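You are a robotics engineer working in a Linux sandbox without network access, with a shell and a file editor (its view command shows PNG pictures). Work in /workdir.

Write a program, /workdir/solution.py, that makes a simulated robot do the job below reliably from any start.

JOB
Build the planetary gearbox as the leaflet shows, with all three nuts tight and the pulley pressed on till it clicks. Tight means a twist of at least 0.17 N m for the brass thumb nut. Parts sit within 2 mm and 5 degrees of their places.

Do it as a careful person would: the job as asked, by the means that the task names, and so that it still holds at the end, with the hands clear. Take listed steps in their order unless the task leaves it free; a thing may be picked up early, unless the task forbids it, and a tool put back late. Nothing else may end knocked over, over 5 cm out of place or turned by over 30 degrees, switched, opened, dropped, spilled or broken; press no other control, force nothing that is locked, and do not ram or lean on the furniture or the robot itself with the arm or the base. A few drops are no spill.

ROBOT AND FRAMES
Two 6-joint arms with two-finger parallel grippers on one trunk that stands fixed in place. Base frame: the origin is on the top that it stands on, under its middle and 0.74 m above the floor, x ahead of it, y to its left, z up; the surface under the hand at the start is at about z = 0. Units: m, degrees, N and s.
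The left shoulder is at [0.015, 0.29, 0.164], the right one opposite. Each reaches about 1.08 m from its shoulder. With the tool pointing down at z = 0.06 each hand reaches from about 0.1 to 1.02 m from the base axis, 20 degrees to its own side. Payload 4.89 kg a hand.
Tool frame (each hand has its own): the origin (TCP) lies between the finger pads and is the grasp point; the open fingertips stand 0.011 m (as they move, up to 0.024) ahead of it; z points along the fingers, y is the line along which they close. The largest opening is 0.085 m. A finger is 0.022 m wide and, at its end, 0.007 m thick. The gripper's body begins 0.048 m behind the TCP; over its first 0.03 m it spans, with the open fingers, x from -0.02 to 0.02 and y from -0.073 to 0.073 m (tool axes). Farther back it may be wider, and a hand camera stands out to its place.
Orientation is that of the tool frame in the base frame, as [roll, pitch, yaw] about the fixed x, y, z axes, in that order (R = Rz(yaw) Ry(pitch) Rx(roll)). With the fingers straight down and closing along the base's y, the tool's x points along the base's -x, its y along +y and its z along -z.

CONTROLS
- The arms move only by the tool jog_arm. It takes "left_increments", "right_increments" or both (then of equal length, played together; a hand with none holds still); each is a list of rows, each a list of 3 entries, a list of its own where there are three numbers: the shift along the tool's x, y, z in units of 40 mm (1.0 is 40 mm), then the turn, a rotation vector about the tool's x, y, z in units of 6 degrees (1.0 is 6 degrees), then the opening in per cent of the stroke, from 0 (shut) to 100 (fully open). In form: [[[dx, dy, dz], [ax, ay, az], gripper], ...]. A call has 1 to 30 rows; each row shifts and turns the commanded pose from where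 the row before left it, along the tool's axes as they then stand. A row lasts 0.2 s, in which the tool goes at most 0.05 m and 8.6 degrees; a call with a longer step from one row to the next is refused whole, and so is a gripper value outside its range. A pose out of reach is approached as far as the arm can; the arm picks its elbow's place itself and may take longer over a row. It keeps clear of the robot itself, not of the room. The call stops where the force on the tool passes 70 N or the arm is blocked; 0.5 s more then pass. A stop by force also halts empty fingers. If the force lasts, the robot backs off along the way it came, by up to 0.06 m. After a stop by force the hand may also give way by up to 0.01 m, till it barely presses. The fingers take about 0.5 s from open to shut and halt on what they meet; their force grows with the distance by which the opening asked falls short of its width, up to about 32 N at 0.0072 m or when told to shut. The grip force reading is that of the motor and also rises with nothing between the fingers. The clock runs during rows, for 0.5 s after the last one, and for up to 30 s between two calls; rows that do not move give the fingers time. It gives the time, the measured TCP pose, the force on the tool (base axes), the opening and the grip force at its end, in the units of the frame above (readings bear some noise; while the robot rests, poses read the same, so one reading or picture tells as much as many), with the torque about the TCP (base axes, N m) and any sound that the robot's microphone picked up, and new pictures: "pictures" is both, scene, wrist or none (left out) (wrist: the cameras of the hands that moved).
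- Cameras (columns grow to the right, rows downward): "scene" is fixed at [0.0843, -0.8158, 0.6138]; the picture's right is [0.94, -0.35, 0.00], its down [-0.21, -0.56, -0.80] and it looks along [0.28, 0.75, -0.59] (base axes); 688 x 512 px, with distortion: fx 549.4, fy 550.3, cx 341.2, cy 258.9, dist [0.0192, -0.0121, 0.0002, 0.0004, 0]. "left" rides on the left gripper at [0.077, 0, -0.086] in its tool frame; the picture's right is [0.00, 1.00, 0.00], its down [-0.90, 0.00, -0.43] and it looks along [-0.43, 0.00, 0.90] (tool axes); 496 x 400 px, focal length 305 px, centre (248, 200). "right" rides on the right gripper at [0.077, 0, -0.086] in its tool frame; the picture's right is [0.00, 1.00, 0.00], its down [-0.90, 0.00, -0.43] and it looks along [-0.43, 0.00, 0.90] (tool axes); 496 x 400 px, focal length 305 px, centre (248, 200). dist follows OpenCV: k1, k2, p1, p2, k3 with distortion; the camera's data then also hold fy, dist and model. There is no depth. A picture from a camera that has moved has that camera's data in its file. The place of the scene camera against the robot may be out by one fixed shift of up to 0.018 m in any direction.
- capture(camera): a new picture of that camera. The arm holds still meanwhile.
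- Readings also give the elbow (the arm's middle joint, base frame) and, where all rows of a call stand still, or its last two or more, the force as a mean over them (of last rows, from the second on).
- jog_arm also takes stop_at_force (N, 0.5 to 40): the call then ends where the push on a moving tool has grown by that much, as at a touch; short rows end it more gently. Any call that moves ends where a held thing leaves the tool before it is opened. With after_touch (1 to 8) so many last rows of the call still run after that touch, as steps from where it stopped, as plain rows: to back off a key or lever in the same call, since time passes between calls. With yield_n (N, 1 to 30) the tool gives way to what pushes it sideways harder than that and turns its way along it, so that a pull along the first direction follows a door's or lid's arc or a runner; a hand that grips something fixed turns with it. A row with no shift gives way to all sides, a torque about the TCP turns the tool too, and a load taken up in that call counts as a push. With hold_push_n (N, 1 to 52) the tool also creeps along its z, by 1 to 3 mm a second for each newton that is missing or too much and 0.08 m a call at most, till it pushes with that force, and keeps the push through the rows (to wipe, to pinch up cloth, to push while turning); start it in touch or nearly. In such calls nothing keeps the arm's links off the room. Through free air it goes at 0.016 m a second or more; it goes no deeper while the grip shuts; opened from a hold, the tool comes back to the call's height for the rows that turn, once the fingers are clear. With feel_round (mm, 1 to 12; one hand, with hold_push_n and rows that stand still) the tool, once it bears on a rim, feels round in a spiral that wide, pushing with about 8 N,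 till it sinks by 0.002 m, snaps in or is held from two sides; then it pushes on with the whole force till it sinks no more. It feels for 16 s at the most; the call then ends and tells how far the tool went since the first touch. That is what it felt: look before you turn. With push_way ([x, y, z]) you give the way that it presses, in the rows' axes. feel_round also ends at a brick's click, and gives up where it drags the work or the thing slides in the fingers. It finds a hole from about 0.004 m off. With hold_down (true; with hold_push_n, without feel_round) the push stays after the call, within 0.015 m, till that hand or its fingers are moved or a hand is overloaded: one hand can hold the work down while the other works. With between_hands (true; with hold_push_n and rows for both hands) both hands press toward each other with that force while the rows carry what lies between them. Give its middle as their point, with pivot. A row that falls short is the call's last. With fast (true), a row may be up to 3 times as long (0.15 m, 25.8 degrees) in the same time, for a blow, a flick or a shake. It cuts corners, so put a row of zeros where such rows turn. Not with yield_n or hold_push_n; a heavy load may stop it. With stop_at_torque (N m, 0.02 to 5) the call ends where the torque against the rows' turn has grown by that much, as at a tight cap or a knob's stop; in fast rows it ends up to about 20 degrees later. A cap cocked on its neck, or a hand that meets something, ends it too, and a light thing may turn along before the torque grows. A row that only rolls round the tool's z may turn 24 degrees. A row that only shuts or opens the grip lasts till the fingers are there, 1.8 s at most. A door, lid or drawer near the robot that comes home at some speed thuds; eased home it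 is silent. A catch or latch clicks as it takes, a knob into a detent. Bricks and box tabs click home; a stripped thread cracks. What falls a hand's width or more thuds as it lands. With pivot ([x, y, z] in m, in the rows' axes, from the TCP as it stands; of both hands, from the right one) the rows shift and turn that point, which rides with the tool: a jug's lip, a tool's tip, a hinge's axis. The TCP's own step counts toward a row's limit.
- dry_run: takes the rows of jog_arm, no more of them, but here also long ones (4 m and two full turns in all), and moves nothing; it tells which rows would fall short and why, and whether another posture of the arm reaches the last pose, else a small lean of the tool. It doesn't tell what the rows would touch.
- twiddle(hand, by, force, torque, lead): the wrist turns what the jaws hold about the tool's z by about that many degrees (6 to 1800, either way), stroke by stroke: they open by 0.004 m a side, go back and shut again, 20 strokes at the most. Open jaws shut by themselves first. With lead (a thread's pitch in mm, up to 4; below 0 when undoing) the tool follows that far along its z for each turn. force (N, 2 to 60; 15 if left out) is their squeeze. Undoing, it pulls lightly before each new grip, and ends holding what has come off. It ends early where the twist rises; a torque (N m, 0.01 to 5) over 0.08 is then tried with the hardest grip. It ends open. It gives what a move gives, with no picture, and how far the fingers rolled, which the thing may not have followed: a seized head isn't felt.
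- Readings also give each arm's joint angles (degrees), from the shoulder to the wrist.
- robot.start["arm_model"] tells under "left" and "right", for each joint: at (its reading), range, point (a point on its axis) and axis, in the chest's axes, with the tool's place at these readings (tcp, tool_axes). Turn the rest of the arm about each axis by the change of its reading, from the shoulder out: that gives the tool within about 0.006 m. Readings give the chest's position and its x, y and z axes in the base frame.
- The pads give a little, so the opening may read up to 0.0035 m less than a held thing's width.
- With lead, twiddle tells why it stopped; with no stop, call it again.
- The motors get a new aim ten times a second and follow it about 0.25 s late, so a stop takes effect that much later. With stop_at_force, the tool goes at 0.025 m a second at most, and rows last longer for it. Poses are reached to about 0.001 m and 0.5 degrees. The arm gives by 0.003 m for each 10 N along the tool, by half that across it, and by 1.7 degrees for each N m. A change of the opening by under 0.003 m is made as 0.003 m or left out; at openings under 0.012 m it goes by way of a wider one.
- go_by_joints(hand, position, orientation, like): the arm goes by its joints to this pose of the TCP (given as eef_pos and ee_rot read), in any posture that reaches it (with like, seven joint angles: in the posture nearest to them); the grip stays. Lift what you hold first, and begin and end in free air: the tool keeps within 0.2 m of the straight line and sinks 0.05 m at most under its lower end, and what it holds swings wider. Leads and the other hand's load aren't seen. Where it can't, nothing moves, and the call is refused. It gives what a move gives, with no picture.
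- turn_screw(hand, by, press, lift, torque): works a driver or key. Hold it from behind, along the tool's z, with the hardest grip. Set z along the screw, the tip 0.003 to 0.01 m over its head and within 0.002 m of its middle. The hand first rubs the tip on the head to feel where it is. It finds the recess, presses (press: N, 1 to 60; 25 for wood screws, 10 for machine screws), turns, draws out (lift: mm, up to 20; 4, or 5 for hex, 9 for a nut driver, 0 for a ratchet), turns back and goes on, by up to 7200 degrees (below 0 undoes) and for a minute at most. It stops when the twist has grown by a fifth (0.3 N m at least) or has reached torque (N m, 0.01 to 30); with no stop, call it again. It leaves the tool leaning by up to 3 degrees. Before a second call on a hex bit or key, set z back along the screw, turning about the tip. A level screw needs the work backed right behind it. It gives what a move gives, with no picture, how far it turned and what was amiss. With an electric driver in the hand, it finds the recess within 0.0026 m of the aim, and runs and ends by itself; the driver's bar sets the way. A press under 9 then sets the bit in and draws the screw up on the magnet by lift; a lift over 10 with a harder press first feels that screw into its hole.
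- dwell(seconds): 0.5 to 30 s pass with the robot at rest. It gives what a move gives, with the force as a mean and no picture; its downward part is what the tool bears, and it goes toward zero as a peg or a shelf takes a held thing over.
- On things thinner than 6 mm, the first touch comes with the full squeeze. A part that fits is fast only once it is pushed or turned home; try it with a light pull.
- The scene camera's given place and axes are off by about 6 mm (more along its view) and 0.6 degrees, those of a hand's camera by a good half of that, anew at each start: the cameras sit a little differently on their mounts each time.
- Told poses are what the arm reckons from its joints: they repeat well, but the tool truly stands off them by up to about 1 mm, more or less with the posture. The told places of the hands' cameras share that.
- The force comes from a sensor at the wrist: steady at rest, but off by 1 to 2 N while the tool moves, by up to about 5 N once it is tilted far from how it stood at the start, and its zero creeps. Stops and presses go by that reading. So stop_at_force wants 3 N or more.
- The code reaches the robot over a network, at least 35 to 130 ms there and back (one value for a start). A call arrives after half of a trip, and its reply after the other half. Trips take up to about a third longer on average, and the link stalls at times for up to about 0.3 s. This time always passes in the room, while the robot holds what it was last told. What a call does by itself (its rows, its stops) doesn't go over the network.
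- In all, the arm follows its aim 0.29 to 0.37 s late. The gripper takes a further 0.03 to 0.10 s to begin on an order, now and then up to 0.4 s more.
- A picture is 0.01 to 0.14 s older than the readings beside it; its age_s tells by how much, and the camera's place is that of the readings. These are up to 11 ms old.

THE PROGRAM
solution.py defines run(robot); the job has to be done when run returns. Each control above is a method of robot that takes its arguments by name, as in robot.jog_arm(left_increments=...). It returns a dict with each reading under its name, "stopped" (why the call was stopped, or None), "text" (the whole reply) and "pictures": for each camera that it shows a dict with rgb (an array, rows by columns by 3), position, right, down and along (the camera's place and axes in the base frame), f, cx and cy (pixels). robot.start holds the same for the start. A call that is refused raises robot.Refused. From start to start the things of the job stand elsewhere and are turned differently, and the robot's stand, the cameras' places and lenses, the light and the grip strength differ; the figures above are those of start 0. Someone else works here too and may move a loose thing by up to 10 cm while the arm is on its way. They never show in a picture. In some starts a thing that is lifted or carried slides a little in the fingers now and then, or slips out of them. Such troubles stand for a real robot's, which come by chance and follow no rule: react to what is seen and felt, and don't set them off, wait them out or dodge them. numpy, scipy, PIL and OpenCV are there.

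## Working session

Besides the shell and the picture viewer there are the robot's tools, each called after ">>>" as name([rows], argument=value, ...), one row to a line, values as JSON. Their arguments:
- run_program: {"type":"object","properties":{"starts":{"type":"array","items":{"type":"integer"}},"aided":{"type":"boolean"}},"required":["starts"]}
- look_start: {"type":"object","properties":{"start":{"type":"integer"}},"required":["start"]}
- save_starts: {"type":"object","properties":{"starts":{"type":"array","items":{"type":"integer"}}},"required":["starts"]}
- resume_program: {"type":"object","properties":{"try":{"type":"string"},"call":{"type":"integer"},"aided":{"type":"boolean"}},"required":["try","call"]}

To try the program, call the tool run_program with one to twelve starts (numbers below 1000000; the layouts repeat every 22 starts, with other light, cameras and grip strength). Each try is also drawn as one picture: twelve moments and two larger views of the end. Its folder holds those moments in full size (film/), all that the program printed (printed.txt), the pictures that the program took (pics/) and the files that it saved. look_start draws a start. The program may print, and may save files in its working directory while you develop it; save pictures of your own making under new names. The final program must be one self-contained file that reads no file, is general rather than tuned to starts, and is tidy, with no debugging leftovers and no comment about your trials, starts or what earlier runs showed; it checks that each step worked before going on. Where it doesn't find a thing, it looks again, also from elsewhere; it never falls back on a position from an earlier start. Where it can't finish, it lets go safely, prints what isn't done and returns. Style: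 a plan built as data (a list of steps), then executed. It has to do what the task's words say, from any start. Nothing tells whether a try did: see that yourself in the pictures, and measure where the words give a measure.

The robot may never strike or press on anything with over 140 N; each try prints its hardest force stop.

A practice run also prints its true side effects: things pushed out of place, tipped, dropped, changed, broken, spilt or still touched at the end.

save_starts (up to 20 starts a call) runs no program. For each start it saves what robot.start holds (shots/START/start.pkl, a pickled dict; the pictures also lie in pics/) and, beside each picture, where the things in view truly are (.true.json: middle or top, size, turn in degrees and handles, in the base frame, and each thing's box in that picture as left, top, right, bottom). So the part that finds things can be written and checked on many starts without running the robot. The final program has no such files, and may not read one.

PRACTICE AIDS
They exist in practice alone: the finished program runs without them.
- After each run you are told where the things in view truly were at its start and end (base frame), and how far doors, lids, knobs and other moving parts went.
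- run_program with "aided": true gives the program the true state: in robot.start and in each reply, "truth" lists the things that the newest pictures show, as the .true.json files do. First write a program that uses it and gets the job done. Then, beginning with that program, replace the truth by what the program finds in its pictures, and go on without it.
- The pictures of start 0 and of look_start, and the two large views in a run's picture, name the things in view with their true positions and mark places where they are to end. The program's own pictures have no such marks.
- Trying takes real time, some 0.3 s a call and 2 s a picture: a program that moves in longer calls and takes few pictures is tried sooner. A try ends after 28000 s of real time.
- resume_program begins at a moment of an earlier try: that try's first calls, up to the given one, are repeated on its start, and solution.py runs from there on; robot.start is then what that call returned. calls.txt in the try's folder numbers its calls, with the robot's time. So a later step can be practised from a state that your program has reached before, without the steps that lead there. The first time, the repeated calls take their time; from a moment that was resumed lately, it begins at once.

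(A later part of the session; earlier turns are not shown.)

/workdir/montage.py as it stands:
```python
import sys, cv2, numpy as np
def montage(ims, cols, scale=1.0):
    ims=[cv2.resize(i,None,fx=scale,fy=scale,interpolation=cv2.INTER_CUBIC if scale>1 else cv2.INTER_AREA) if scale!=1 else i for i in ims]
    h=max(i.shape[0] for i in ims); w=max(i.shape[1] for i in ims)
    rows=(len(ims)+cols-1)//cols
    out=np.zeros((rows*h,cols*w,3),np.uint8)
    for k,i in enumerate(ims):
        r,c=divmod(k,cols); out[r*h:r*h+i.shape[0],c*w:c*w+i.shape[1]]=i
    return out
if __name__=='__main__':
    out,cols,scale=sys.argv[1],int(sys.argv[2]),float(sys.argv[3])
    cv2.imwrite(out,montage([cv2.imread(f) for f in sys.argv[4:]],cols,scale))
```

View /workdir/v/a.png

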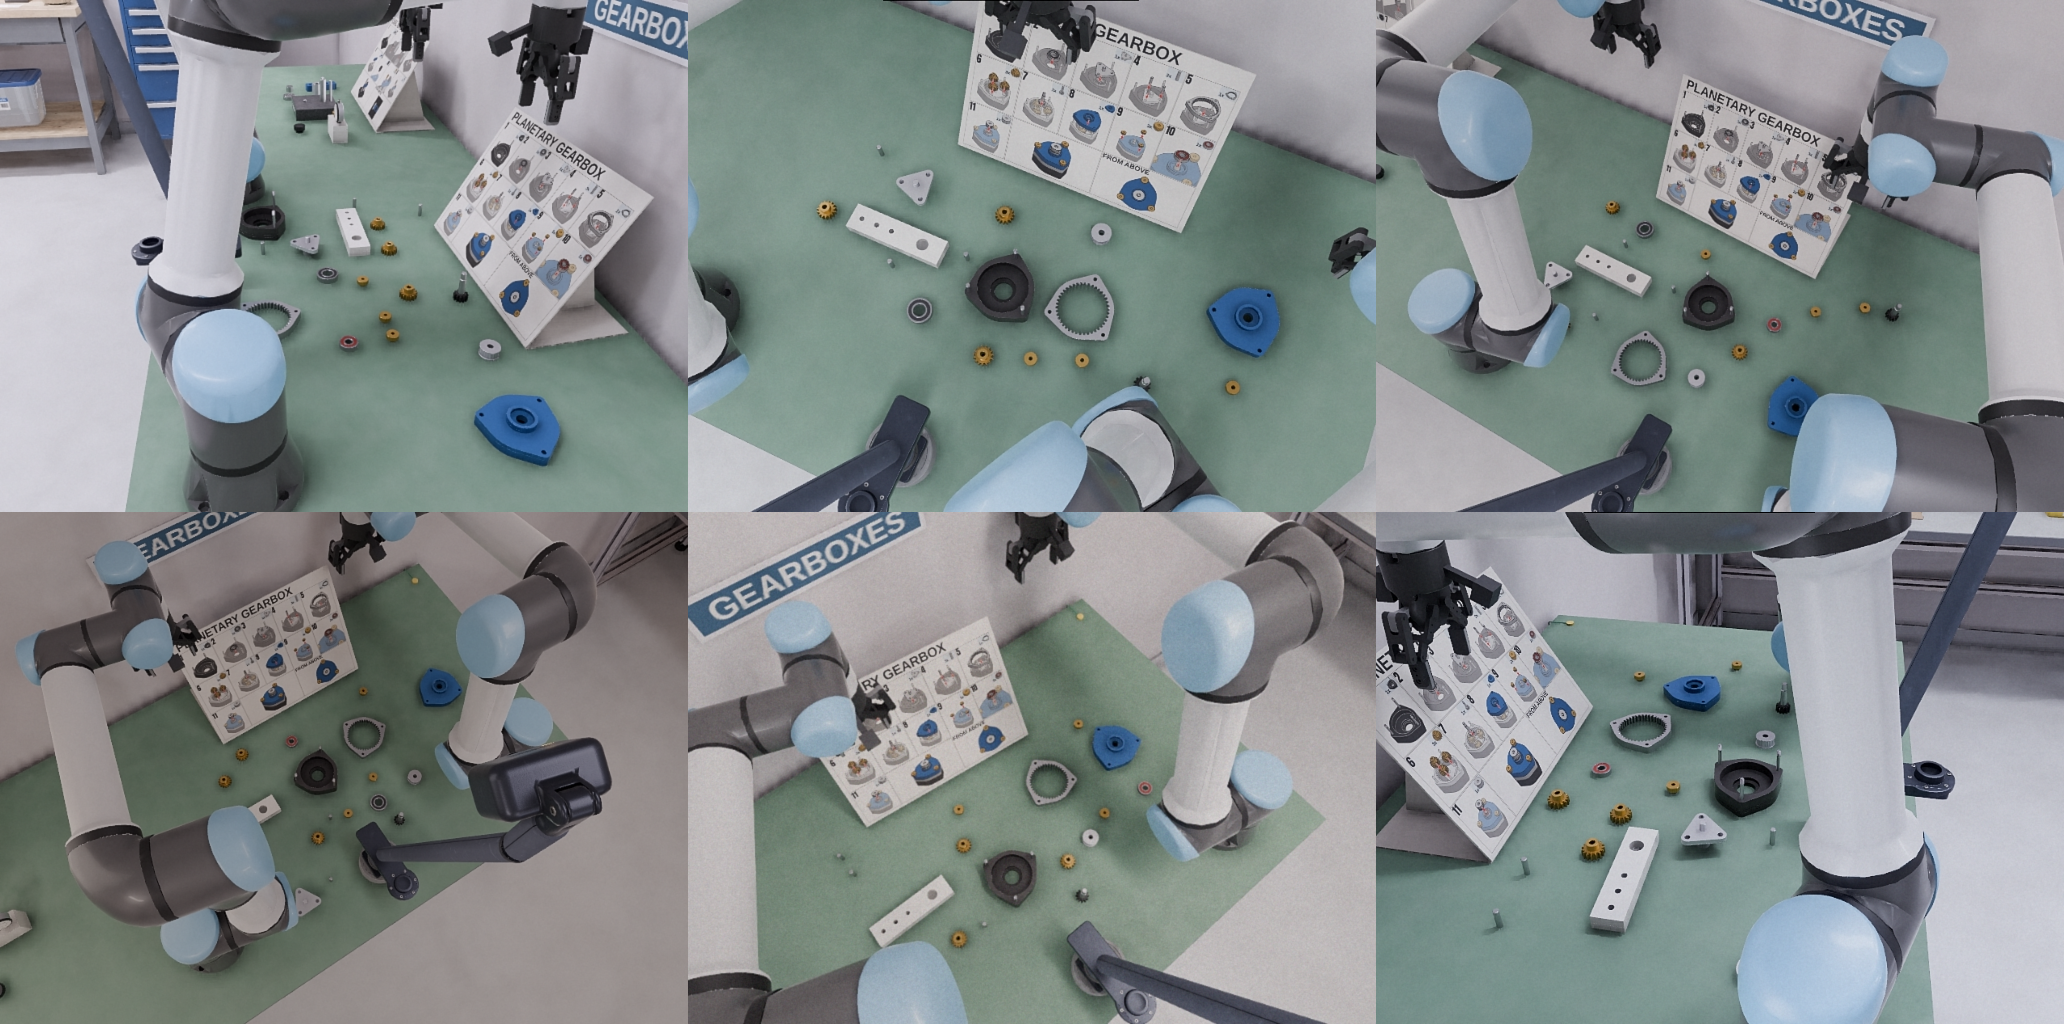

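View /workdir/v/b.png

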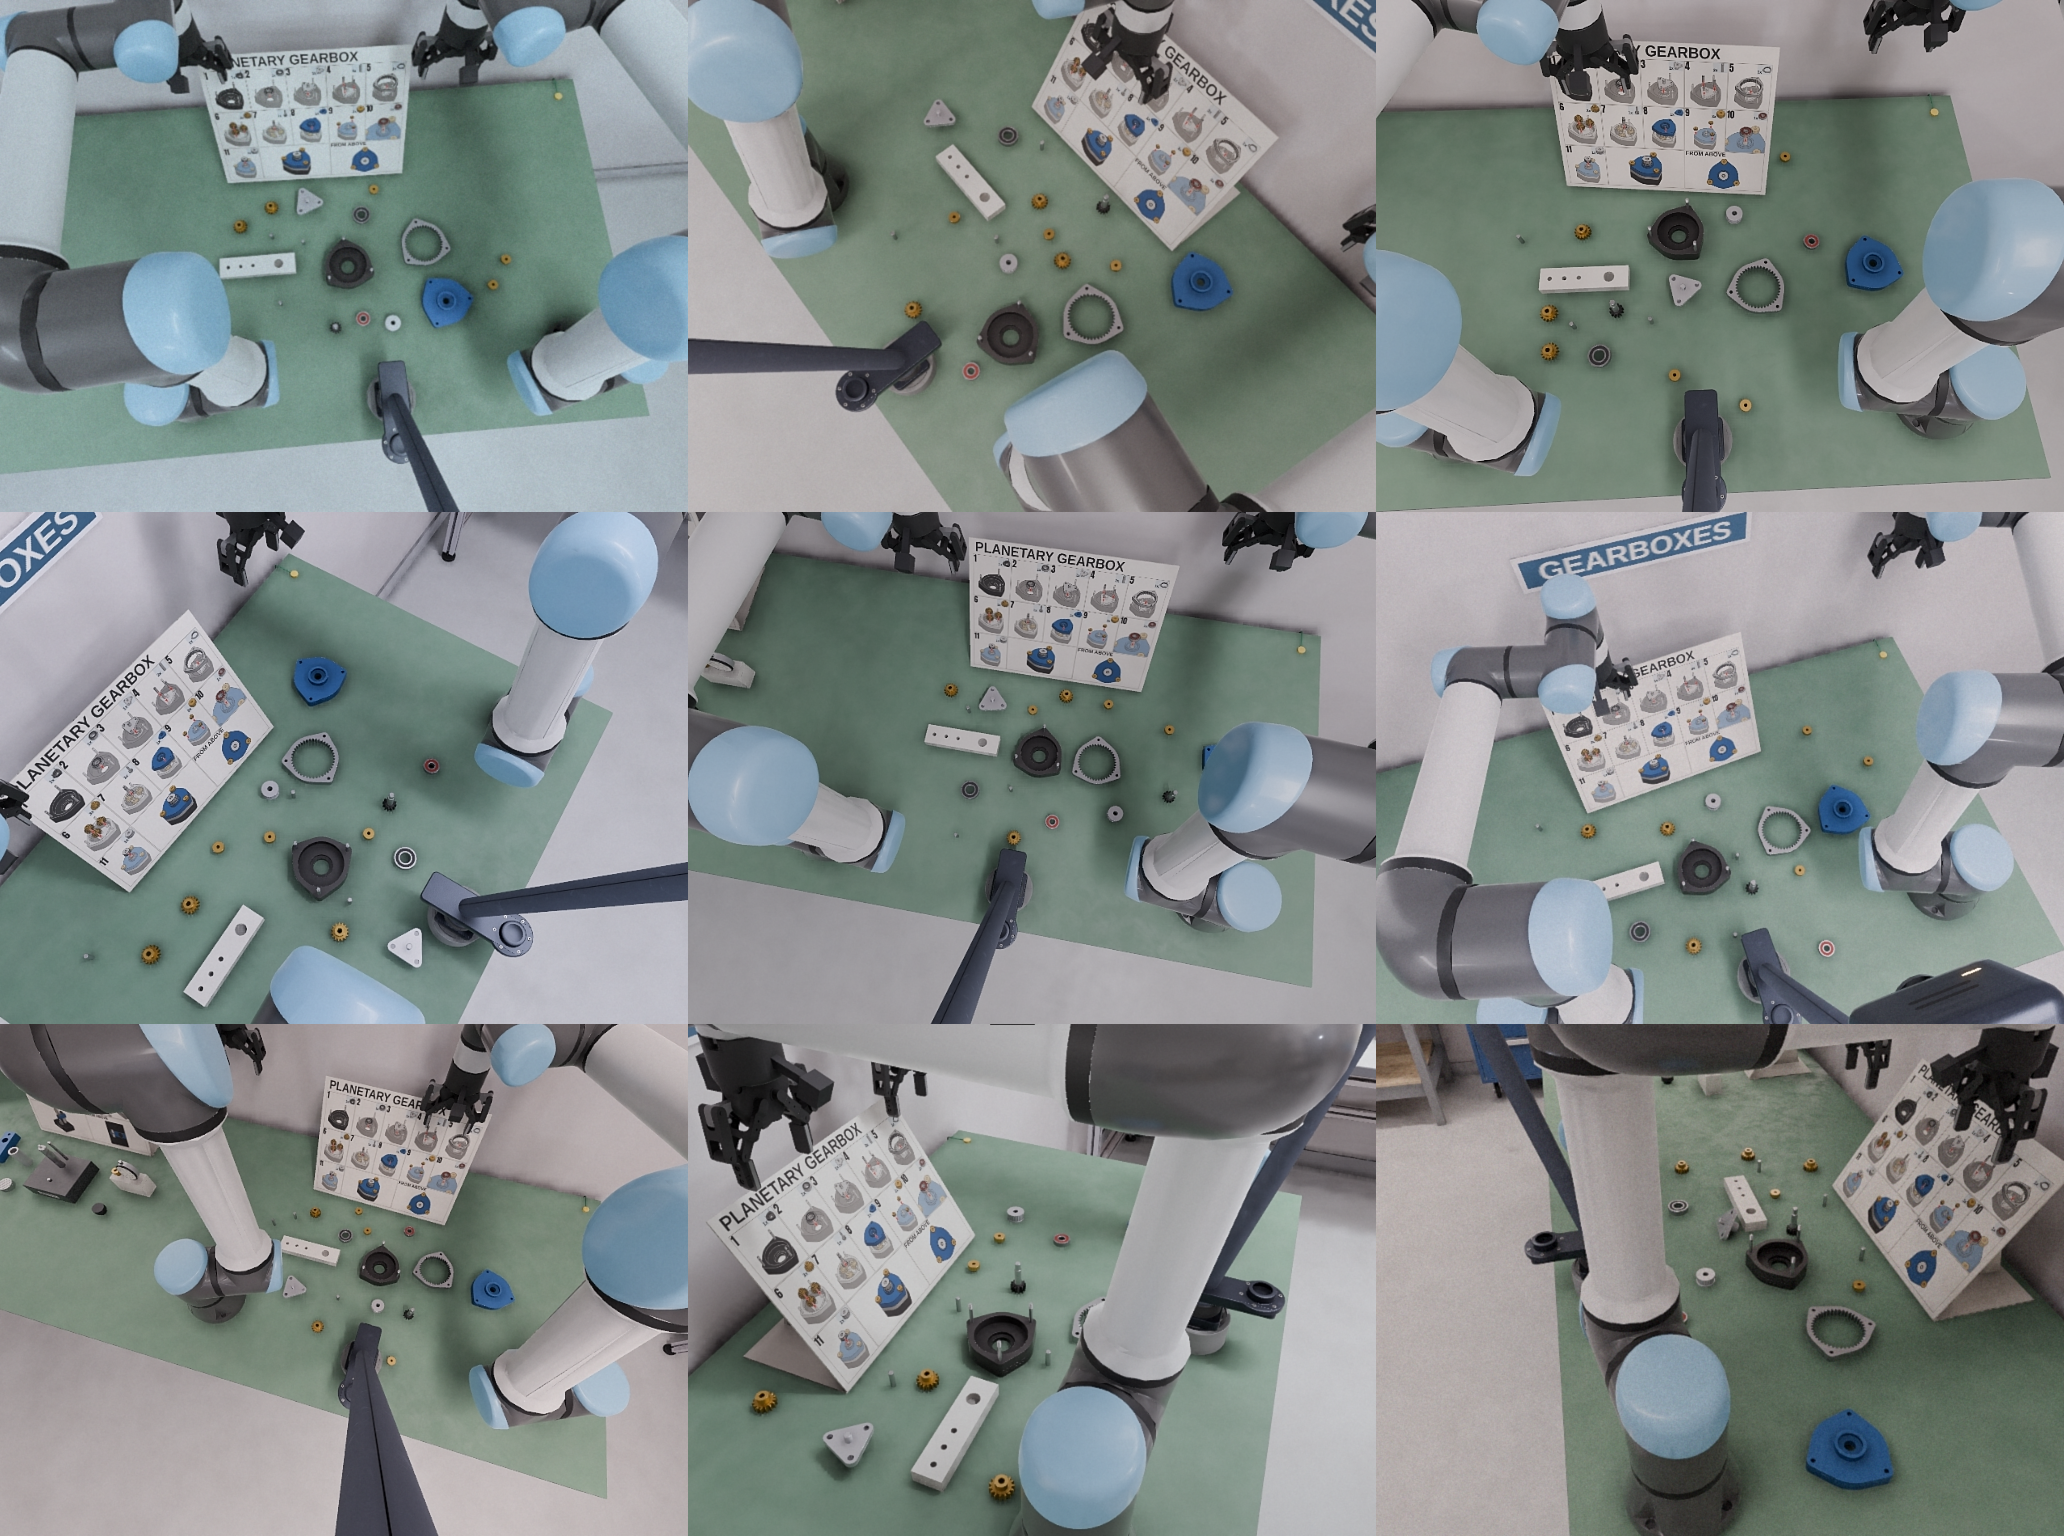

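```bash
cd /workdir; mkdir -p dev; cat > dev/base.py <<'E'
import numpy as np, cv2, json, time
from scipy.spatial.transform import Rotation as Rot

def down(yaw, pitch=0.0):
    """tool pointing down; tool x has heading yaw (deg)"""
    return (Rot.from_euler('z', yaw, degrees=True) * Rot.from_euler('y', pitch, degrees=True) * Rot.from_euler('x', 180, degrees=True)).as_matrix()

class Bot:
    def __init__(s, robot):
        s.r = robot; s.last = robot.start; s.grip = {'left': 100, 'right': 100}
        for h in s.grip:
            s.grip[h] = min(100, s.last[h+'_grip_width']/0.085*100) if s.last[h+'_grasp_force'] < 5 else 0
    def pos(s, h): return np.array(s.last[h + '_eef_pos'], float)
    def rot(s, h): return Rot.from_euler('xyz', s.last[h + '_ee_rot'], degrees=True).as_matrix()
    def rows(s, h, way, grip=None, step=0.045, turn=8):
        p, R = s.pos(h), s.rot(h); rows = []
        if grip is not None: s.grip[h] = grip
        for q, Q in way:
            q = np.array(q, float); Q = R if Q is None else Q
            rv = Rot.from_matrix(R.T @ Q).as_rotvec(degrees=True)
            n = int(max(1, np.ceil(np.linalg.norm(q - p) / step), np.ceil(np.linalg.norm(rv) / turn)))
            d = (q - p) / n
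            for i in range(n):
                rows.append([list(R.T @ d / 0.04), list(rv / n / 6), s.grip[h]])
                R = R @ Rot.from_rotvec(rv / n, degrees=True).as_matrix()
            p = q
        return rows
    def move(s, h, way, grip=None, step=0.045, turn=8, **kw):
        rows = s.rows(h, way, grip, step, turn)
        while rows:
            s.last = s.r.jog_arm(**{h + '_increments': rows[:30]}, **kw); rows = rows[30:]
            if s.last['stopped']: print('STOPPED', s.last['stopped']); break
        return s.last
    def still(s, h, grip=None, n=1, **kw):
        if grip is not None: s.grip[h] = grip
        s.last = s.r.jog_arm(**{h + '_increments': [[[0,0,0],[0,0,0],s.grip[h]]]*n}, **kw); return s.last
    def shot(s, h):
        s.last = s.r.capture(camera=h); return s.last['pictures'][h]
    def show(s,h,tag=''):
        l=s.last
        print(tag,l['time_s'],l[h+'_eef_pos'],l[h+'_ee_rot'],'F',l[h+'_wrist_force'],'T',l[h+'_wrist_torque'],'w',l[h+'_grip_width'],l[h+'_grasp_force'],l['stopped'])
CAM = np.array([0.077, 0, -0.086]); ALONG = np.array([-0.43, 0, 0.903])
def tcp_for_view(target, R, dist):
    return np.array(target) - R @ ALONG * dist - R @ CAM
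E
cat > dev/e1.py <<'E'
def run(robot):
    b = Bot(robot)
    print([m for m in dir(robot) if not m.startswith('_')])
    print(robot.start.get('truth'))
    b.move('left', [((0.45, 0.42, 0.33), down(180))]); print(b.last['text'])
    R = down(180, 25)
    print(R)
    b.move('right', [((0.45, -0.25, 0.33), R)]); b.show('right')
    for u in (0.75, 0.42, 0.15):
        for y in (-0.17,-0.06,0.06):
            c = np.array([0.495+0.19*u, y, 0.265*u])
            p = tcp_for_view(c, R, 0.19)
            b.move('right', [(p, R)]); print(p); b.show('right')
            b.shot('right')
    print(b.last['text'])
    print({k:v for k,v in b.last.items() if k not in('text','pictures')})
E
cat dev/base.py dev/e1.py > solution.py
```

```text
(no output)
```

>>> run_program(starts=[0], aided=true)

```text
start 0: the program crashed; ended at 6 s after 4 calls; force stops 0; side effects: none; picture: runs/004_start0/film.png
truly, at the start (base frame, m): gearbox housing middle [0.398, -0.022, 0.034], turned 30.0 degrees; large bearing middle [0.121, 0.098, 0.006], turned 155.0 degrees; planet carrier middle [0.177, 0.305, 0.021], turned -98.0 degrees; planet pin middle [0.21, -0.041, 0.015], turned 167.0 degrees; planet gear middle [0.477, 0.209, 0.011], turned -79.0 degrees; planet pin middle [0.431, 0.266, 0.015], turned 112.0 degrees; planet gear middle [0.404, 0.32, 0.011], turned -21.0 degrees; planet pin middle [0.2, 0.023, 0.015], turned -6.0 degrees; planet gear middle [0.227, 0.168, 0.011], turned 109.0 degrees; ring gear middle [0.357, -0.177, 0.007], turned -84.0 degrees; sun gear middle [0.2, -0.088, 0.03], turned -136.0 degrees; gearbox cover middle [0.318, -0.314, 0.014], turned -87.0 degrees; small bearing middle [0.48, -0.313, 0.005], turned -20.0 degrees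; brass thumb nut middle [0.215, -0.387, 0.007], turned -3.0 degrees; brass thumb nut middle [0.274, -0.456, 0.007], turned -38.0 degrees; brass thumb nut middle [0.254, -0.152, 0.007], turned 53.0 degrees
truly, at the end (base frame, m): gearbox housing middle [0.398, -0.022, 0.034], turned 30.0 degrees; large bearing middle [0.121, 0.098, 0.006], turned 155.0 degrees; planet carrier middle [0.177, 0.305, 0.021], turned -98.0 degrees; planet pin middle [0.21, -0.041, 0.015], turned 167.0 degrees; planet gear middle [0.477, 0.209, 0.011], turned -79.0 degrees; planet pin middle [0.431, 0.266, 0.015], turned 112.0 degrees; planet gear middle [0.404, 0.32, 0.011], turned -21.0 degrees; planet pin middle [0.2, 0.023, 0.015], turned -6.0 degrees; planet gear middle [0.227, 0.168, 0.011], turned 109.0 degrees; ring gear middle [0.357, -0.177, 0.007], turned -84.0 degrees; sun gear middle [0.2, -0.088, 0.03], turned -136.0 degrees; gearbox cover middle [0.318, -0.314, 0.014], turned -87.0 degrees; small bearing middle [0.48, -0.313, 0.005], turned -20.0 degrees; brass thumb nut middle [0.215, -0.387, 0.007], turned -3.0 degrees; brass thumb nut middle [0.274, -0.456, 0.007], turned -38.0 degrees; brass thumb nut middle [0.254, -0.152, 0.007], turned 53.0 degrees
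ing', 'centre': [0.48, -0.313, 0.005], 'size': [0.032, 0.032, 0.01], 'yaw': -20.0, 'tilt': 0, 'foot_top_z': [0.0, 0.01]}, {'name': 'brass thumb nut', 'centre': [0.215, -0.387, 0.007], 'size': [0.022, 0.022, 0.014], 'yaw': -3.0, 'tilt': 0, 'foot_top_z': [0.0, 0.014]}, {'name': 'brass thumb nut', 'centre': [0.274, -0.456, 0.007], 'size': [0.022, 0.022, 0.014], 'yaw': -38.0, 'tilt': 0, 'foot_top_z': [0.0, 0.014]}, {'name': 'brass thumb nut', 'centre': [0.254, -0.152, 0.007], 'size': [0.022, 0.022, 0.014], 'yaw': 53.0, 'tilt': 0, 'foot_top_z': [0.0, 0.014]}]
time_s: 2.3
left_eef_pos: [0.4494, 0.4199, 0.33]
left_ee_rot: [-179.8, 0.1, -179.9]
left_wrist_force: [0.6, -0.2, -0.2]
left_wrist_torque: [0.05, 0.05, 0.02]
left_grip_width: 0.0853
left_grasp_force: 0.1
left_joint angles: [-20.3, -17.4, 0.0, 107.0, 89.7, 89.7, -20.2]
left_elbow: [-0.0569, 0.3698, 0.57]
right_eef_pos: [0.4979, -0.2581, 0.2883]
right_ee_rot: [180.0, 0.0, 180.0]
right_wrist_force: [0.0, 0.4, -0.1]
right_wrist_torque: [-0.06, 0.0, 0.0]
right_grip_width: 0.0853
right_grasp_force: 0.0
right_joint angles: [3.6, -5.5, 0.0, 103.8, 98.3, 90.0, 3.6]
right_elbow: [0.0188, -0.4157, 0.5872]
left joints allow a turn about the tool's z of: [150.0, -190.0]
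chest position: [-0.0001, -0.0001, 0.164]
chest axes: [[1.0, 0.0001, 0.0], [-0.0001, 1.0, 0.0], [0.0, 0.0, 1.0]]
[[-9.06307787e-01  7.07088698e-17  4.22618262e-01]
 [ 1.10990693e-16  1.00000000e+00  7.07088698e-17]
 [-4.22618262e-01  1.10990693e-16 -9.06307787e-01]]
 3.9 [0.4496, -0.2503, 0.3304] [180.0, 25.0, -180.0] F [0.8, -0.4, -1.0] T [0.05, 0.1, -0.02] w 0.0853 0.0 None
[ 0.59707691 -0.17        0.27431645]
 5.6 [0.597, -0.17, 0.2732] [180.0, 24.9, 180.0] F [0.5, 0.0, -0.3] T [-0.04, 0.1, -0.02] w 0.0853 0.1 None
Traceback (most recent call last):
  File "solution.py", line 57, in run
    b.move('right', [(p, R)]); print(p); b.show('right')
    ~~~~~~^^^^^^^^^^^^^^^^^^^
  File "solution.py", line 29, in move
    rows = s.rows(h, way, grip, step, turn)
  File "solution.py", line 16, in rows
    p, R = s.pos(h), s.rot(h); rows = []
           ~~~~~^^^
  File "solution.py", line 13, in pos
    def pos(s, h): return np.array(s.last[h + '_eef_pos'], float)
                                   ~~~~~~^^^^^^^^^^^^^^^^
KeyError: 'right_eef_pos'
```

```bash
cd /workdir; ls -R runs/004_start0; cat runs/004_start0/calls.txt | cut -c1-300; head -c 400 runs/004_start0/printed.txt; sed -i "s/s.last = s.r.capture(camera=h); return s.last\['pictures'\]\[h\]/s.cap = s.r.capture(camera=h); return s.cap['pictures'][h]/" dev/base.py; sed -i "s/print(b.last\['text'\])$/print(b.last['text'])/; s/    print(robot.start.get('truth'))//; s/for k,v in b.last.items()/for k,v in b.cap.items()/" dev/e1.py; cat dev/base.py dev/e1.py > solution.py
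```

```text
runs/004_start0:
calls.txt
film
film.png
pics
printed.txt
solution.py

runs/004_start0/film:
00_0s.png
01_0s.png
02_0s.png
03_6s.png
04_6s.png
05_6s.png
06_6s.png
07_6s.png
08_6s.png
09_6s.png
10_6s.png
11_6s.png

runs/004_start0/pics:
000_left.json
000_left.png
000_right.json
000_right.png
000_scene.json
000_scene.png
005_right.json
005_right.png
1 2.3 s jog_arm
2 3.9 s jog_arm
3 5.6 s jog_arm
4 5.7 s capture
['Refused', 'start']
[{'name': 'gearbox housing', 'centre': [0.398, -0.022, 0.034], 'size': [0.111, 0.113, 0.069], 'yaw': 30.0, 'tilt': 0, 'foot_top_z': [0.0, 0.069]}, {'name': 'large bearing', 'centre': [0.121, 0.098, 0.006], 'size': [0.042, 0.042, 0.012], 'yaw': 155.0, 'tilt': 0, 'foot_top_z': [0.0, 0.012]}, {'name': 'planet carrier', 'centre': [0.177, 0.305, 0.021], 'size': [0.065, 0.058, 0.042
```

>>> run_program(starts=[0], aided=true)

```text
start 0: the program ran to its end; ended at 19 s after 20 calls; force stops 0; side effects: none; picture: runs/005_start0/film.png
truly, at the start (base frame, m): gearbox housing middle [0.398, -0.022, 0.034], turned 30.0 degrees; large bearing middle [0.121, 0.098, 0.006], turned 155.0 degrees; planet carrier middle [0.177, 0.305, 0.021], turned -98.0 degrees; planet pin middle [0.21, -0.041, 0.015], turned 167.0 degrees; planet gear middle [0.477, 0.209, 0.011], turned -79.0 degrees; planet pin middle [0.431, 0.266, 0.015], turned 112.0 degrees; planet gear middle [0.404, 0.32, 0.011], turned -21.0 degrees; planet pin middle [0.2, 0.023, 0.015], turned -6.0 degrees; planet gear middle [0.227, 0.168, 0.011], turned 109.0 degrees; ring gear middle [0.357, -0.177, 0.007], turned -84.0 degrees; sun gear middle [0.2, -0.088, 0.03], turned -136.0 degrees; gearbox cover middle [0.318, -0.314, 0.014],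 turned -87.0 degrees; small bearing middle [0.48, -0.313, 0.005], turned -20.0 degrees; brass thumb nut middle [0.215, -0.387, 0.007], turned -3.0 degrees; brass thumb nut middle [0.274, -0.456, 0.007], turned -38.0 degrees; brass thumb nut middle [0.254, -0.152, 0.007], turned 53.0 degrees
truly, at the end (base frame, m): gearbox housing middle [0.398, -0.022, 0.034], turned 30.0 degrees; large bearing middle [0.121, 0.098, 0.006], turned 155.0 degrees; planet carrier middle [0.177, 0.305, 0.021], turned -98.0 degrees; planet pin middle [0.21, -0.041, 0.015], turned 167.0 degrees; planet gear middle [0.477, 0.209, 0.011], turned -79.0 degrees; planet pin middle [0.431, 0.266, 0.015], turned 112.0 degrees; planet gear middle [0.404, 0.32, 0.011], turned -21.0 degrees; planet pin middle [0.2, 0.023, 0.015], turned -6.0 degrees; planet gear middle [0.227, 0.168, 0.011], turned 109.0 degrees; ring gear middle [0.357, -0.177, 0.007], turned -84.0 degrees; sun gear middle [0.2, -0.088, 0.03], turned -136.0 degrees; gearbox cover middle [0.318, -0.314, 0.014], turned -87.0 degrees; small bearing middle [0.48, -0.313, 0.005], turned -20.0 degrees; brass thumb nut middle [0.215, -0.387, 0.007], turned -3.0 degrees; brass thumb nut middle [0.274, -0.456, 0.007], turned -38.0 degrees; brass thumb nut middle [0.254, -0.152, 0.007], turned 53.0 degrees

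right joints allow a turn about the tool's z of: [130.0, -210.0]
chest position: [-0.0001, -0.0001, 0.164]
chest axes: [[1.0, 0.0001, 0.0], [-0.0001, 1.0, 0.0], [0.0, 0.0, 1.0]]
{'stopped': None, 'taken': '', 'truth': [{'name': 'gearbox housing', 'centre': [0.398, -0.022, 0.034], 'size': [0.111, 0.113, 0.069], 'yaw': 30.0, 'tilt': 0, 'foot_top_z': [0.0, 0.069]}, {'name': 'large bearing', 'centre': [0.121, 0.098, 0.006], 'size': [0.042, 0.042, 0.012], 'yaw': 155.0, 'tilt': 0, 'foot_top_z': [0.0, 0.012]}, {'name': 'planet carrier', 'centre': [0.177, 0.305, 0.021], 'size': [0.065, 0.058, 0.042], 'yaw': -98.0, 'tilt': 0, 'foot_top_z': [0.0, 0.042]}, {'name': 'planet pin', 'centre': [0.21, -0.041, 0.015], 'size': [0.008, 0.008, 0.03], 'yaw': 167.0, 'tilt': 0, 'foot_top_z': [0.0, 0.03]}, {'name': 'planet gear', 'centre': [0.477, 0.209, 0.011], 'size': [0.033, 0.033, 0.022], 'yaw': -79.0, 'tilt': 0, 'foot_top_z': [0.0, 0.022]}, {'name': 'planet pin', 'centre': [0.431, 0.266, 0.015], 'size': [0.008, 0.008, 0.03], 'yaw': 112.0, 'tilt': 0, 'foot_top_z': [0.0, 0.03]}, {'name': 'planet gear', 'centre': [0.404, 0.32, 0.011], 'size': [0.033, 0.033, 0.022], 'yaw': -21.0, 'tilt': 0, 'foot_top_z': [0.0, 0.022]}, {'name': 'planet pin', 'centre': [0.2, 0.023, 0.015], 'size': [0.008, 0.008, 0.03], 'yaw': -6.0, 'tilt': 0, 'foot_top_z': [0.0, 0.03]}, {'name': 'planet gear', 'centre': [0.227, 0.168, 0.011], 'size': [0.033, 0.033, 0.022], 'yaw': 109.0, 'tilt': 0, 'foot_top_z': [0.0, 0.022]}, {'name': 'ring gear', 'centre': [0.357, -0.177, 0.007], 'size': [0.111, 0.113, 0.014], 'yaw': -84.0, 'tilt': 0, 'foot_top_z': [0.0, 0.014]}, {'name': 'sun gear', 'centre': [0.2, -0.088, 0.03], 'size': [0.027, 0.027, 0.059], 'yaw': -136.0, 'tilt': 0, 'foot_top_z': [0.0, 0.059]}, {'name': 'gearbox cover', 'centre':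 [0.318, -0.314, 0.014], 'size': [0.111, 0.113, 0.028], 'yaw': -87.0, 'tilt': 0, 'foot_top_z': [0.0, 0.028]}, {'name': 'small bearing', 'centre': [0.48, -0.313, 0.005], 'size': [0.032, 0.032, 0.01], 'yaw': -20.0, 'tilt': 0, 'foot_top_z': [0.0, 0.01]}, {'name': 'brass thumb nut', 'centre': [0.215, -0.387, 0.007], 'size': [0.022, 0.022, 0.014], 'yaw': -3.0, 'tilt': 0, 'foot_top_z': [0.0, 0.014]}, {'name': 'brass thumb nut', 'centre': [0.274, -0.456, 0.007], 'size': [0.022, 0.022, 0.014], 'yaw': -38.0, 'tilt': 0, 'foot_top_z': [0.0, 0.014]}, {'name': 'brass thumb nut', 'centre': [0.254, -0.152, 0.007], 'size': [0.022, 0.022, 0.014], 'yaw': 53.0, 'tilt': 0, 'foot_top_z': [0.0, 0.014]}]}
```

```bash
cd /workdir; ls runs/005_start0/pics | grep png | tr '\n' ' '; python3 - <<'E'
import cv2,glob
from montage import montage
fs=sorted(glob.glob('runs/005_start0/pics/0*_right.png'))[1:]
ims=[cv2.rotate(cv2.imread(f),cv2.ROTATE_180) for f in fs]
ims=[ims[i] for i in (2,1,0,5,4,3,8,7,6)]
cv2.imwrite('v/a.png',montage(ims,3,1.35))
E
```

```text
000_left.png 000_right.png 000_scene.png 005_right.png 007_right.png 009_right.png 011_right.png 014_right.png 016_right.png 018_right.png 021_right.png 023_right.png 
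```

View /workdir/v/a.png

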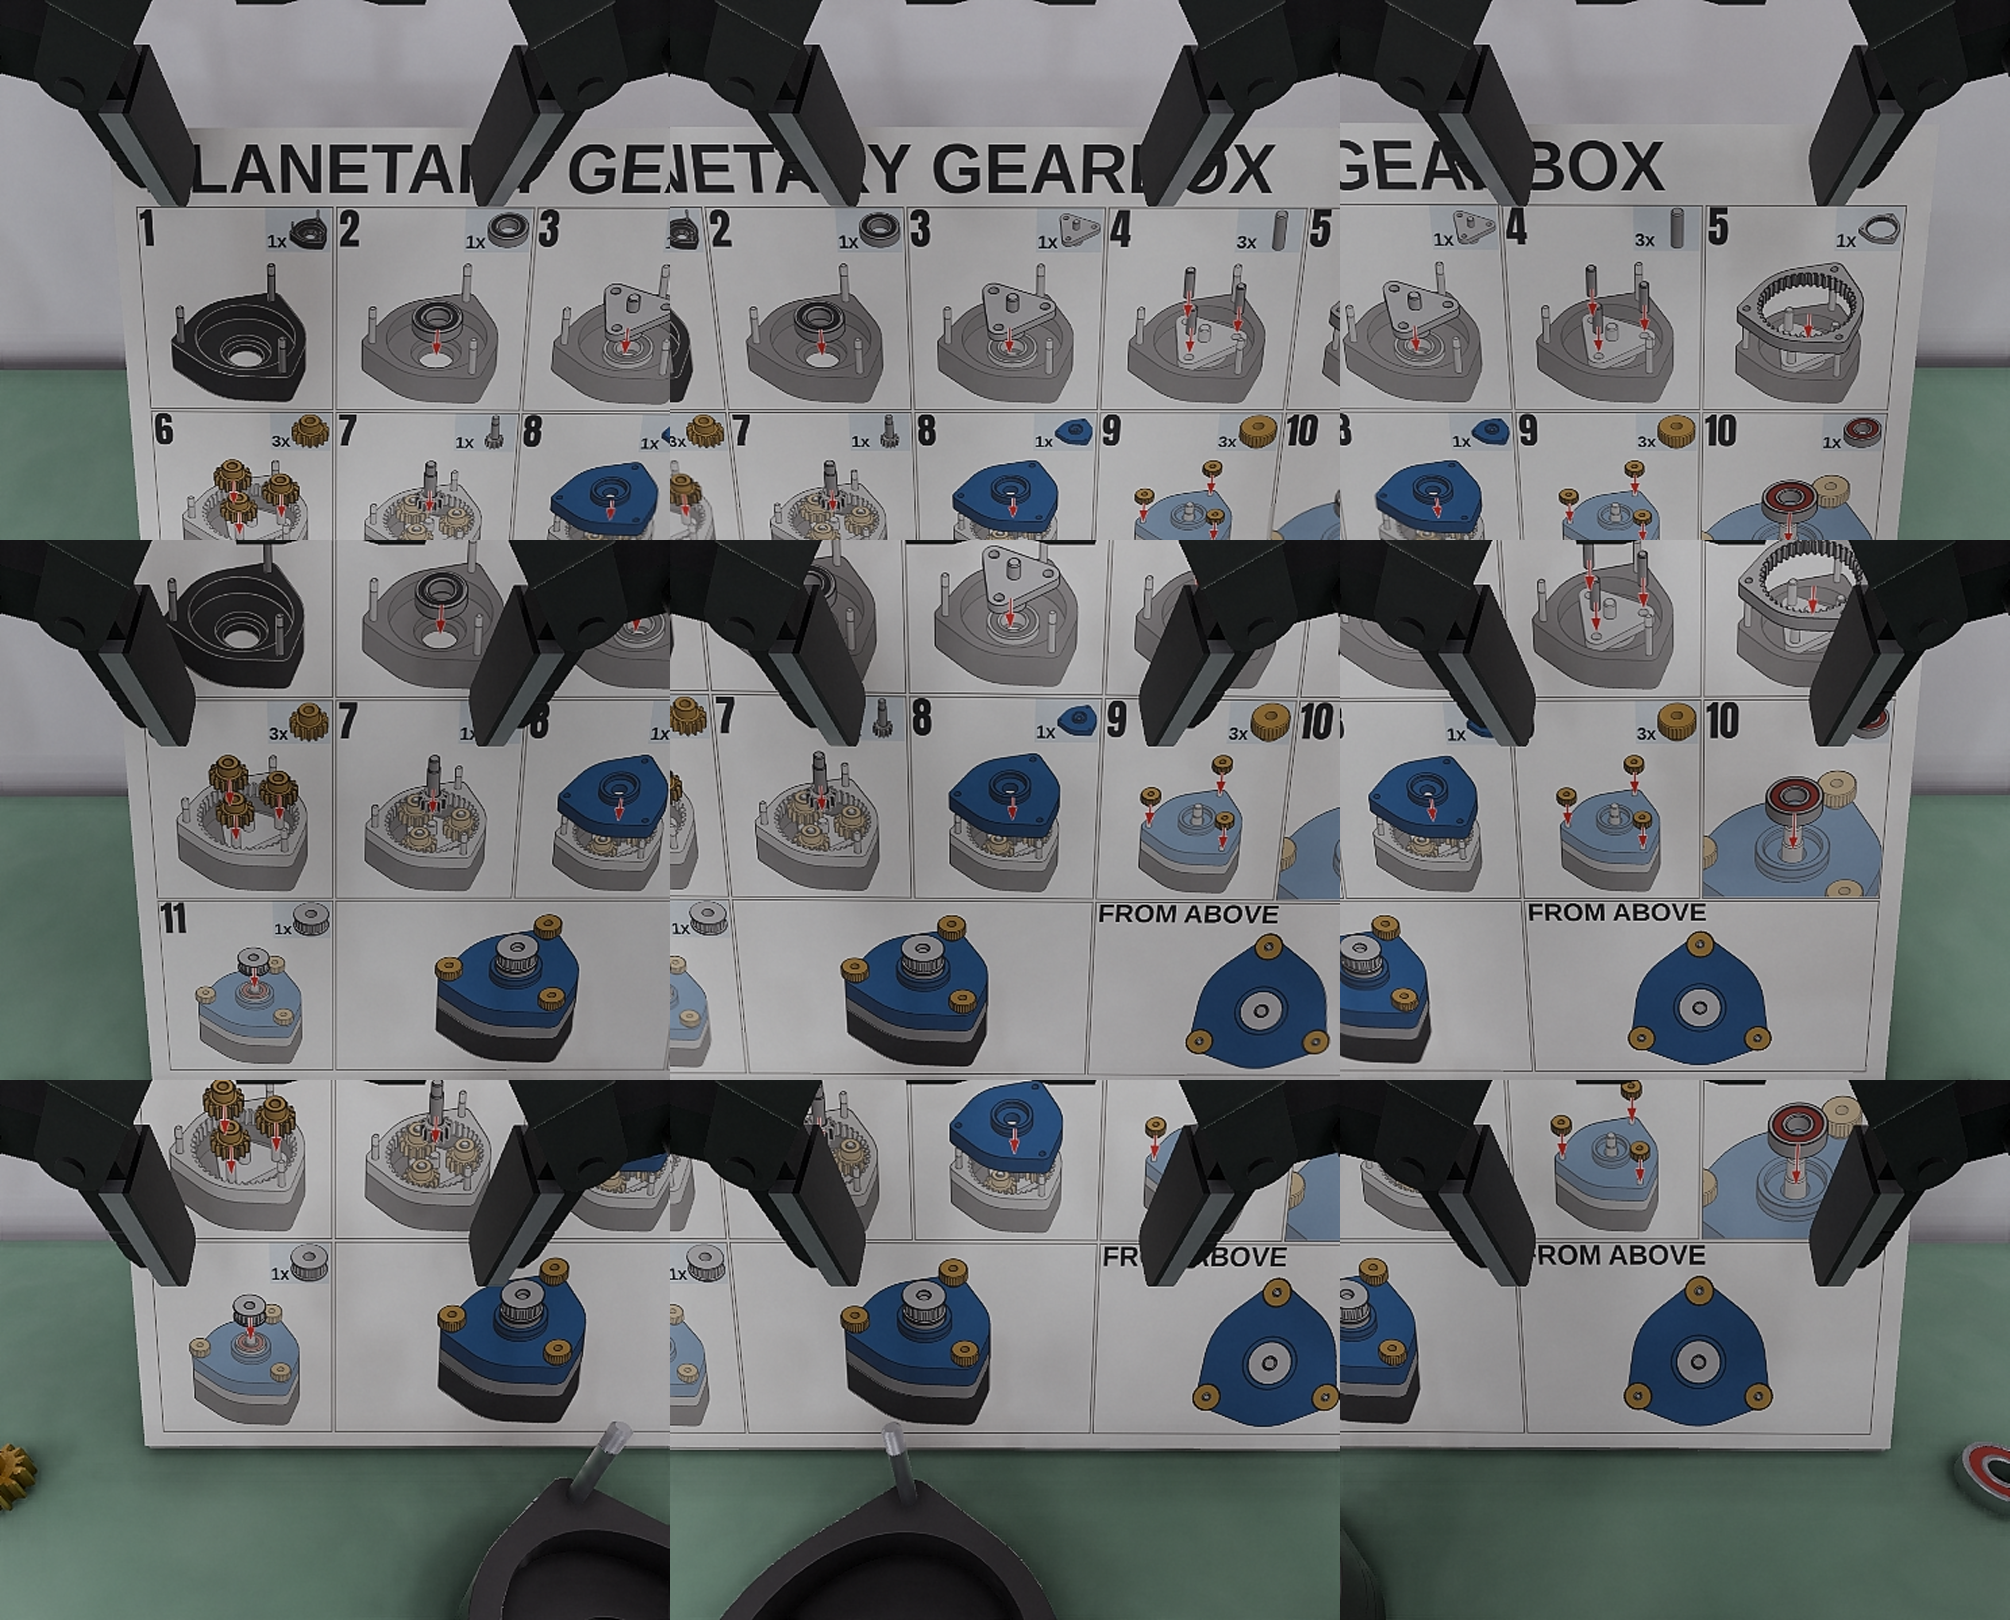

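```bash
cd /workdir; cat > dev/e2.py <<'E'
import pickle
def run(robot):
    b = Bot(robot)
    T = {}
    for t in robot.start['truth']: T.setdefault(t['name'], t)
    out = {}
    b.move('left', [((0.45, 0.42, 0.33), down(180))])
    b.move('right', [((0.45, -0.3, 0.33), down(180))])
    plan = [('left','planet carrier',200),('left','large bearing',180),('left','planet pin',180),('left','ring gear',180),('left','gearbox housing',180),
            ('right','planet gear',180),('right','small bearing',180),('right','belt pulley',130),('right','gearbox cover',180),('right','brass thumb nut',180),('right','sun gear',180)]
    prev='left'
    for h,n,yaw in plan:
        if h!=prev:
            b.move(prev, [(b.pos(prev)*[1,1,0]+[0,0,0.3],None),((0.45, 0.42, 0.33), down(180))]); prev=h
        t = T[n]; c = np.array(t['centre']); top = t['foot_top_z'][1]
        for k,(pitch,dist) in enumerate([(-25.5,0.19 if top<0.05 else 0.21),(0,0.15+top*0.5),(35,0.17+top*0.6)]):
            R = down(yaw,pitch)
            p = tcp_for_view(c,R,dist)
            if k==0: b.move(h,[(b.pos(h)*[1,1,0]+[0,0,0.2],None),(p*[1,1,0]+[0,0,0.2],R),(p,R)])
            else: b.move(h,[(p,R)])
            out[n,k] = dict(b.shot(h), t=t, tcp=b.pos(h), R=b.rot(h))
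    pickle.dump(out,open('close.pkl','wb'))
E
cat dev/base.py dev/e2.py > solution.py
```

```text
(no output)
```

>>> run_program(starts=[10], aided=true)

```text
start 10: the program ran to its end; ended at 84 s after 69 calls; force stops 0; side effects: none; picture: runs/006_start10/film.png
truly, at the start (base frame, m): gearbox housing middle [0.334, 0.04, 0.034], turned 179.0 degrees; large bearing middle [0.434, 0.266, 0.006], turned -148.0 degrees; planet carrier middle [0.231, 0.368, 0.021], turned -91.0 degrees; planet pin middle [0.332, 0.13, 0.015], turned 63.0 degrees; planet gear middle [0.276, -0.058, 0.011], turned -56.0 degrees; planet pin middle [0.201, 0.243, 0.015], turned -111.0 degrees; planet gear middle [0.45, 0.363, 0.011], turned -6.0 degrees; planet pin middle [0.378, 0.282, 0.015], turned -19.0 degrees; ring gear middle [0.162, 0.115, 0.007], turned 50.0 degrees; sun gear middle [0.5, -0.308, 0.03], turned 65.0 degrees; gearbox cover middle [0.23, -0.202, 0.014], turned -60.0 degrees; small bearing middle [0.363, -0.096, 0.005], turned -102.0 degrees; brass thumb nut middle [0.441, 0.11, 0.007], turned -175.0 degrees; brass thumb nut middle [0.429, -0.162, 0.007], turned 76.0 degrees; brass thumb nut middle [0.486, -0.251, 0.007], turned -129.0 degrees; belt pulley middle [0.188, -0.006, 0.008], turned 54.0 degrees
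truly, at the end (base frame, m): gearbox housing middle [0.334, 0.04, 0.034], turned 179.0 degrees; large bearing middle [0.434, 0.266, 0.006], turned -148.0 degrees; planet carrier middle [0.231, 0.368, 0.021], turned -91.0 degrees; planet pin middle [0.332, 0.13, 0.015], turned 63.0 degrees; planet gear middle [0.276, -0.058, 0.011], turned -56.0 degrees; planet pin middle [0.201, 0.243, 0.015], turned -111.0 degrees; planet gear middle [0.45, 0.363, 0.011], turned -6.0 degrees; planet pin middle [0.378, 0.282, 0.015], turned -19.0 degrees; planet gear middle [0.155, 0.298, 0.011], turned 73.0 degrees; ring gear middle [0.162, 0.115, 0.007], turned 50.0 degrees; sun gear middle [0.5, -0.308, 0.03], turned 65.0 degrees; gearbox cover middle [0.23, -0.202, 0.014], turned -60.0 degrees; small bearing middle [0.363, -0.096, 0.005], turned -102.0 degrees; brass thumb nut middle [0.441, 0.11, 0.007], turned -175.0 degrees; brass thumb nut middle [0.429, -0.162, 0.007], turned 76.0 degrees; brass thumb nut middle [0.486, -0.251, 0.007], turned -129.0 degrees
```

```bash
cd /workdir; find . -name close.pkl; python3 - <<'E'
import cv2,glob,pickle,numpy as np
from montage import montage
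d=pickle.load(open(glob.glob('**/close.pkl',recursive=True)[0],'rb'))
def proj(p,X):
    v=np.array(X)-p['position']; return p['cx']+p['f']*(v@p['right'])/(v@p['along']),p['cy']+p['f']*(v@p['down'])/(v@p['along'])
def crop(p,r,S=500):
    u,v=proj(p,p['t']['centre']); s=S/(2*r)
    M=np.array([[-s,0,S/2+s*u],[0,-s,S/2+s*v]])
    im=cv2.warpAffine(p['rgb'][...,::-1],M,(S,S),flags=cv2.INTER_CUBIC)
    return (255*(im/255.)**0.7).astype(np.uint8)
cv2.imwrite('v/a.png',montage([crop(d[n,k],r,600) for n,r in [('gearbox housing',125),('ring gear',135),('gearbox cover',130)] for k in range(3)],3))
cv2.imwrite('v/b.png',montage([crop(d[n,k],r,330) for n,r in [('planet carrier',70),('sun gear',60),('large bearing',50),('small bearing',42),('planet gear',42),('belt pulley',42),('planet pin',35),('brass thumb nut',32)] for k in range(3)],6))
E
```

```text
./runs/006_start10/close.pkl
```

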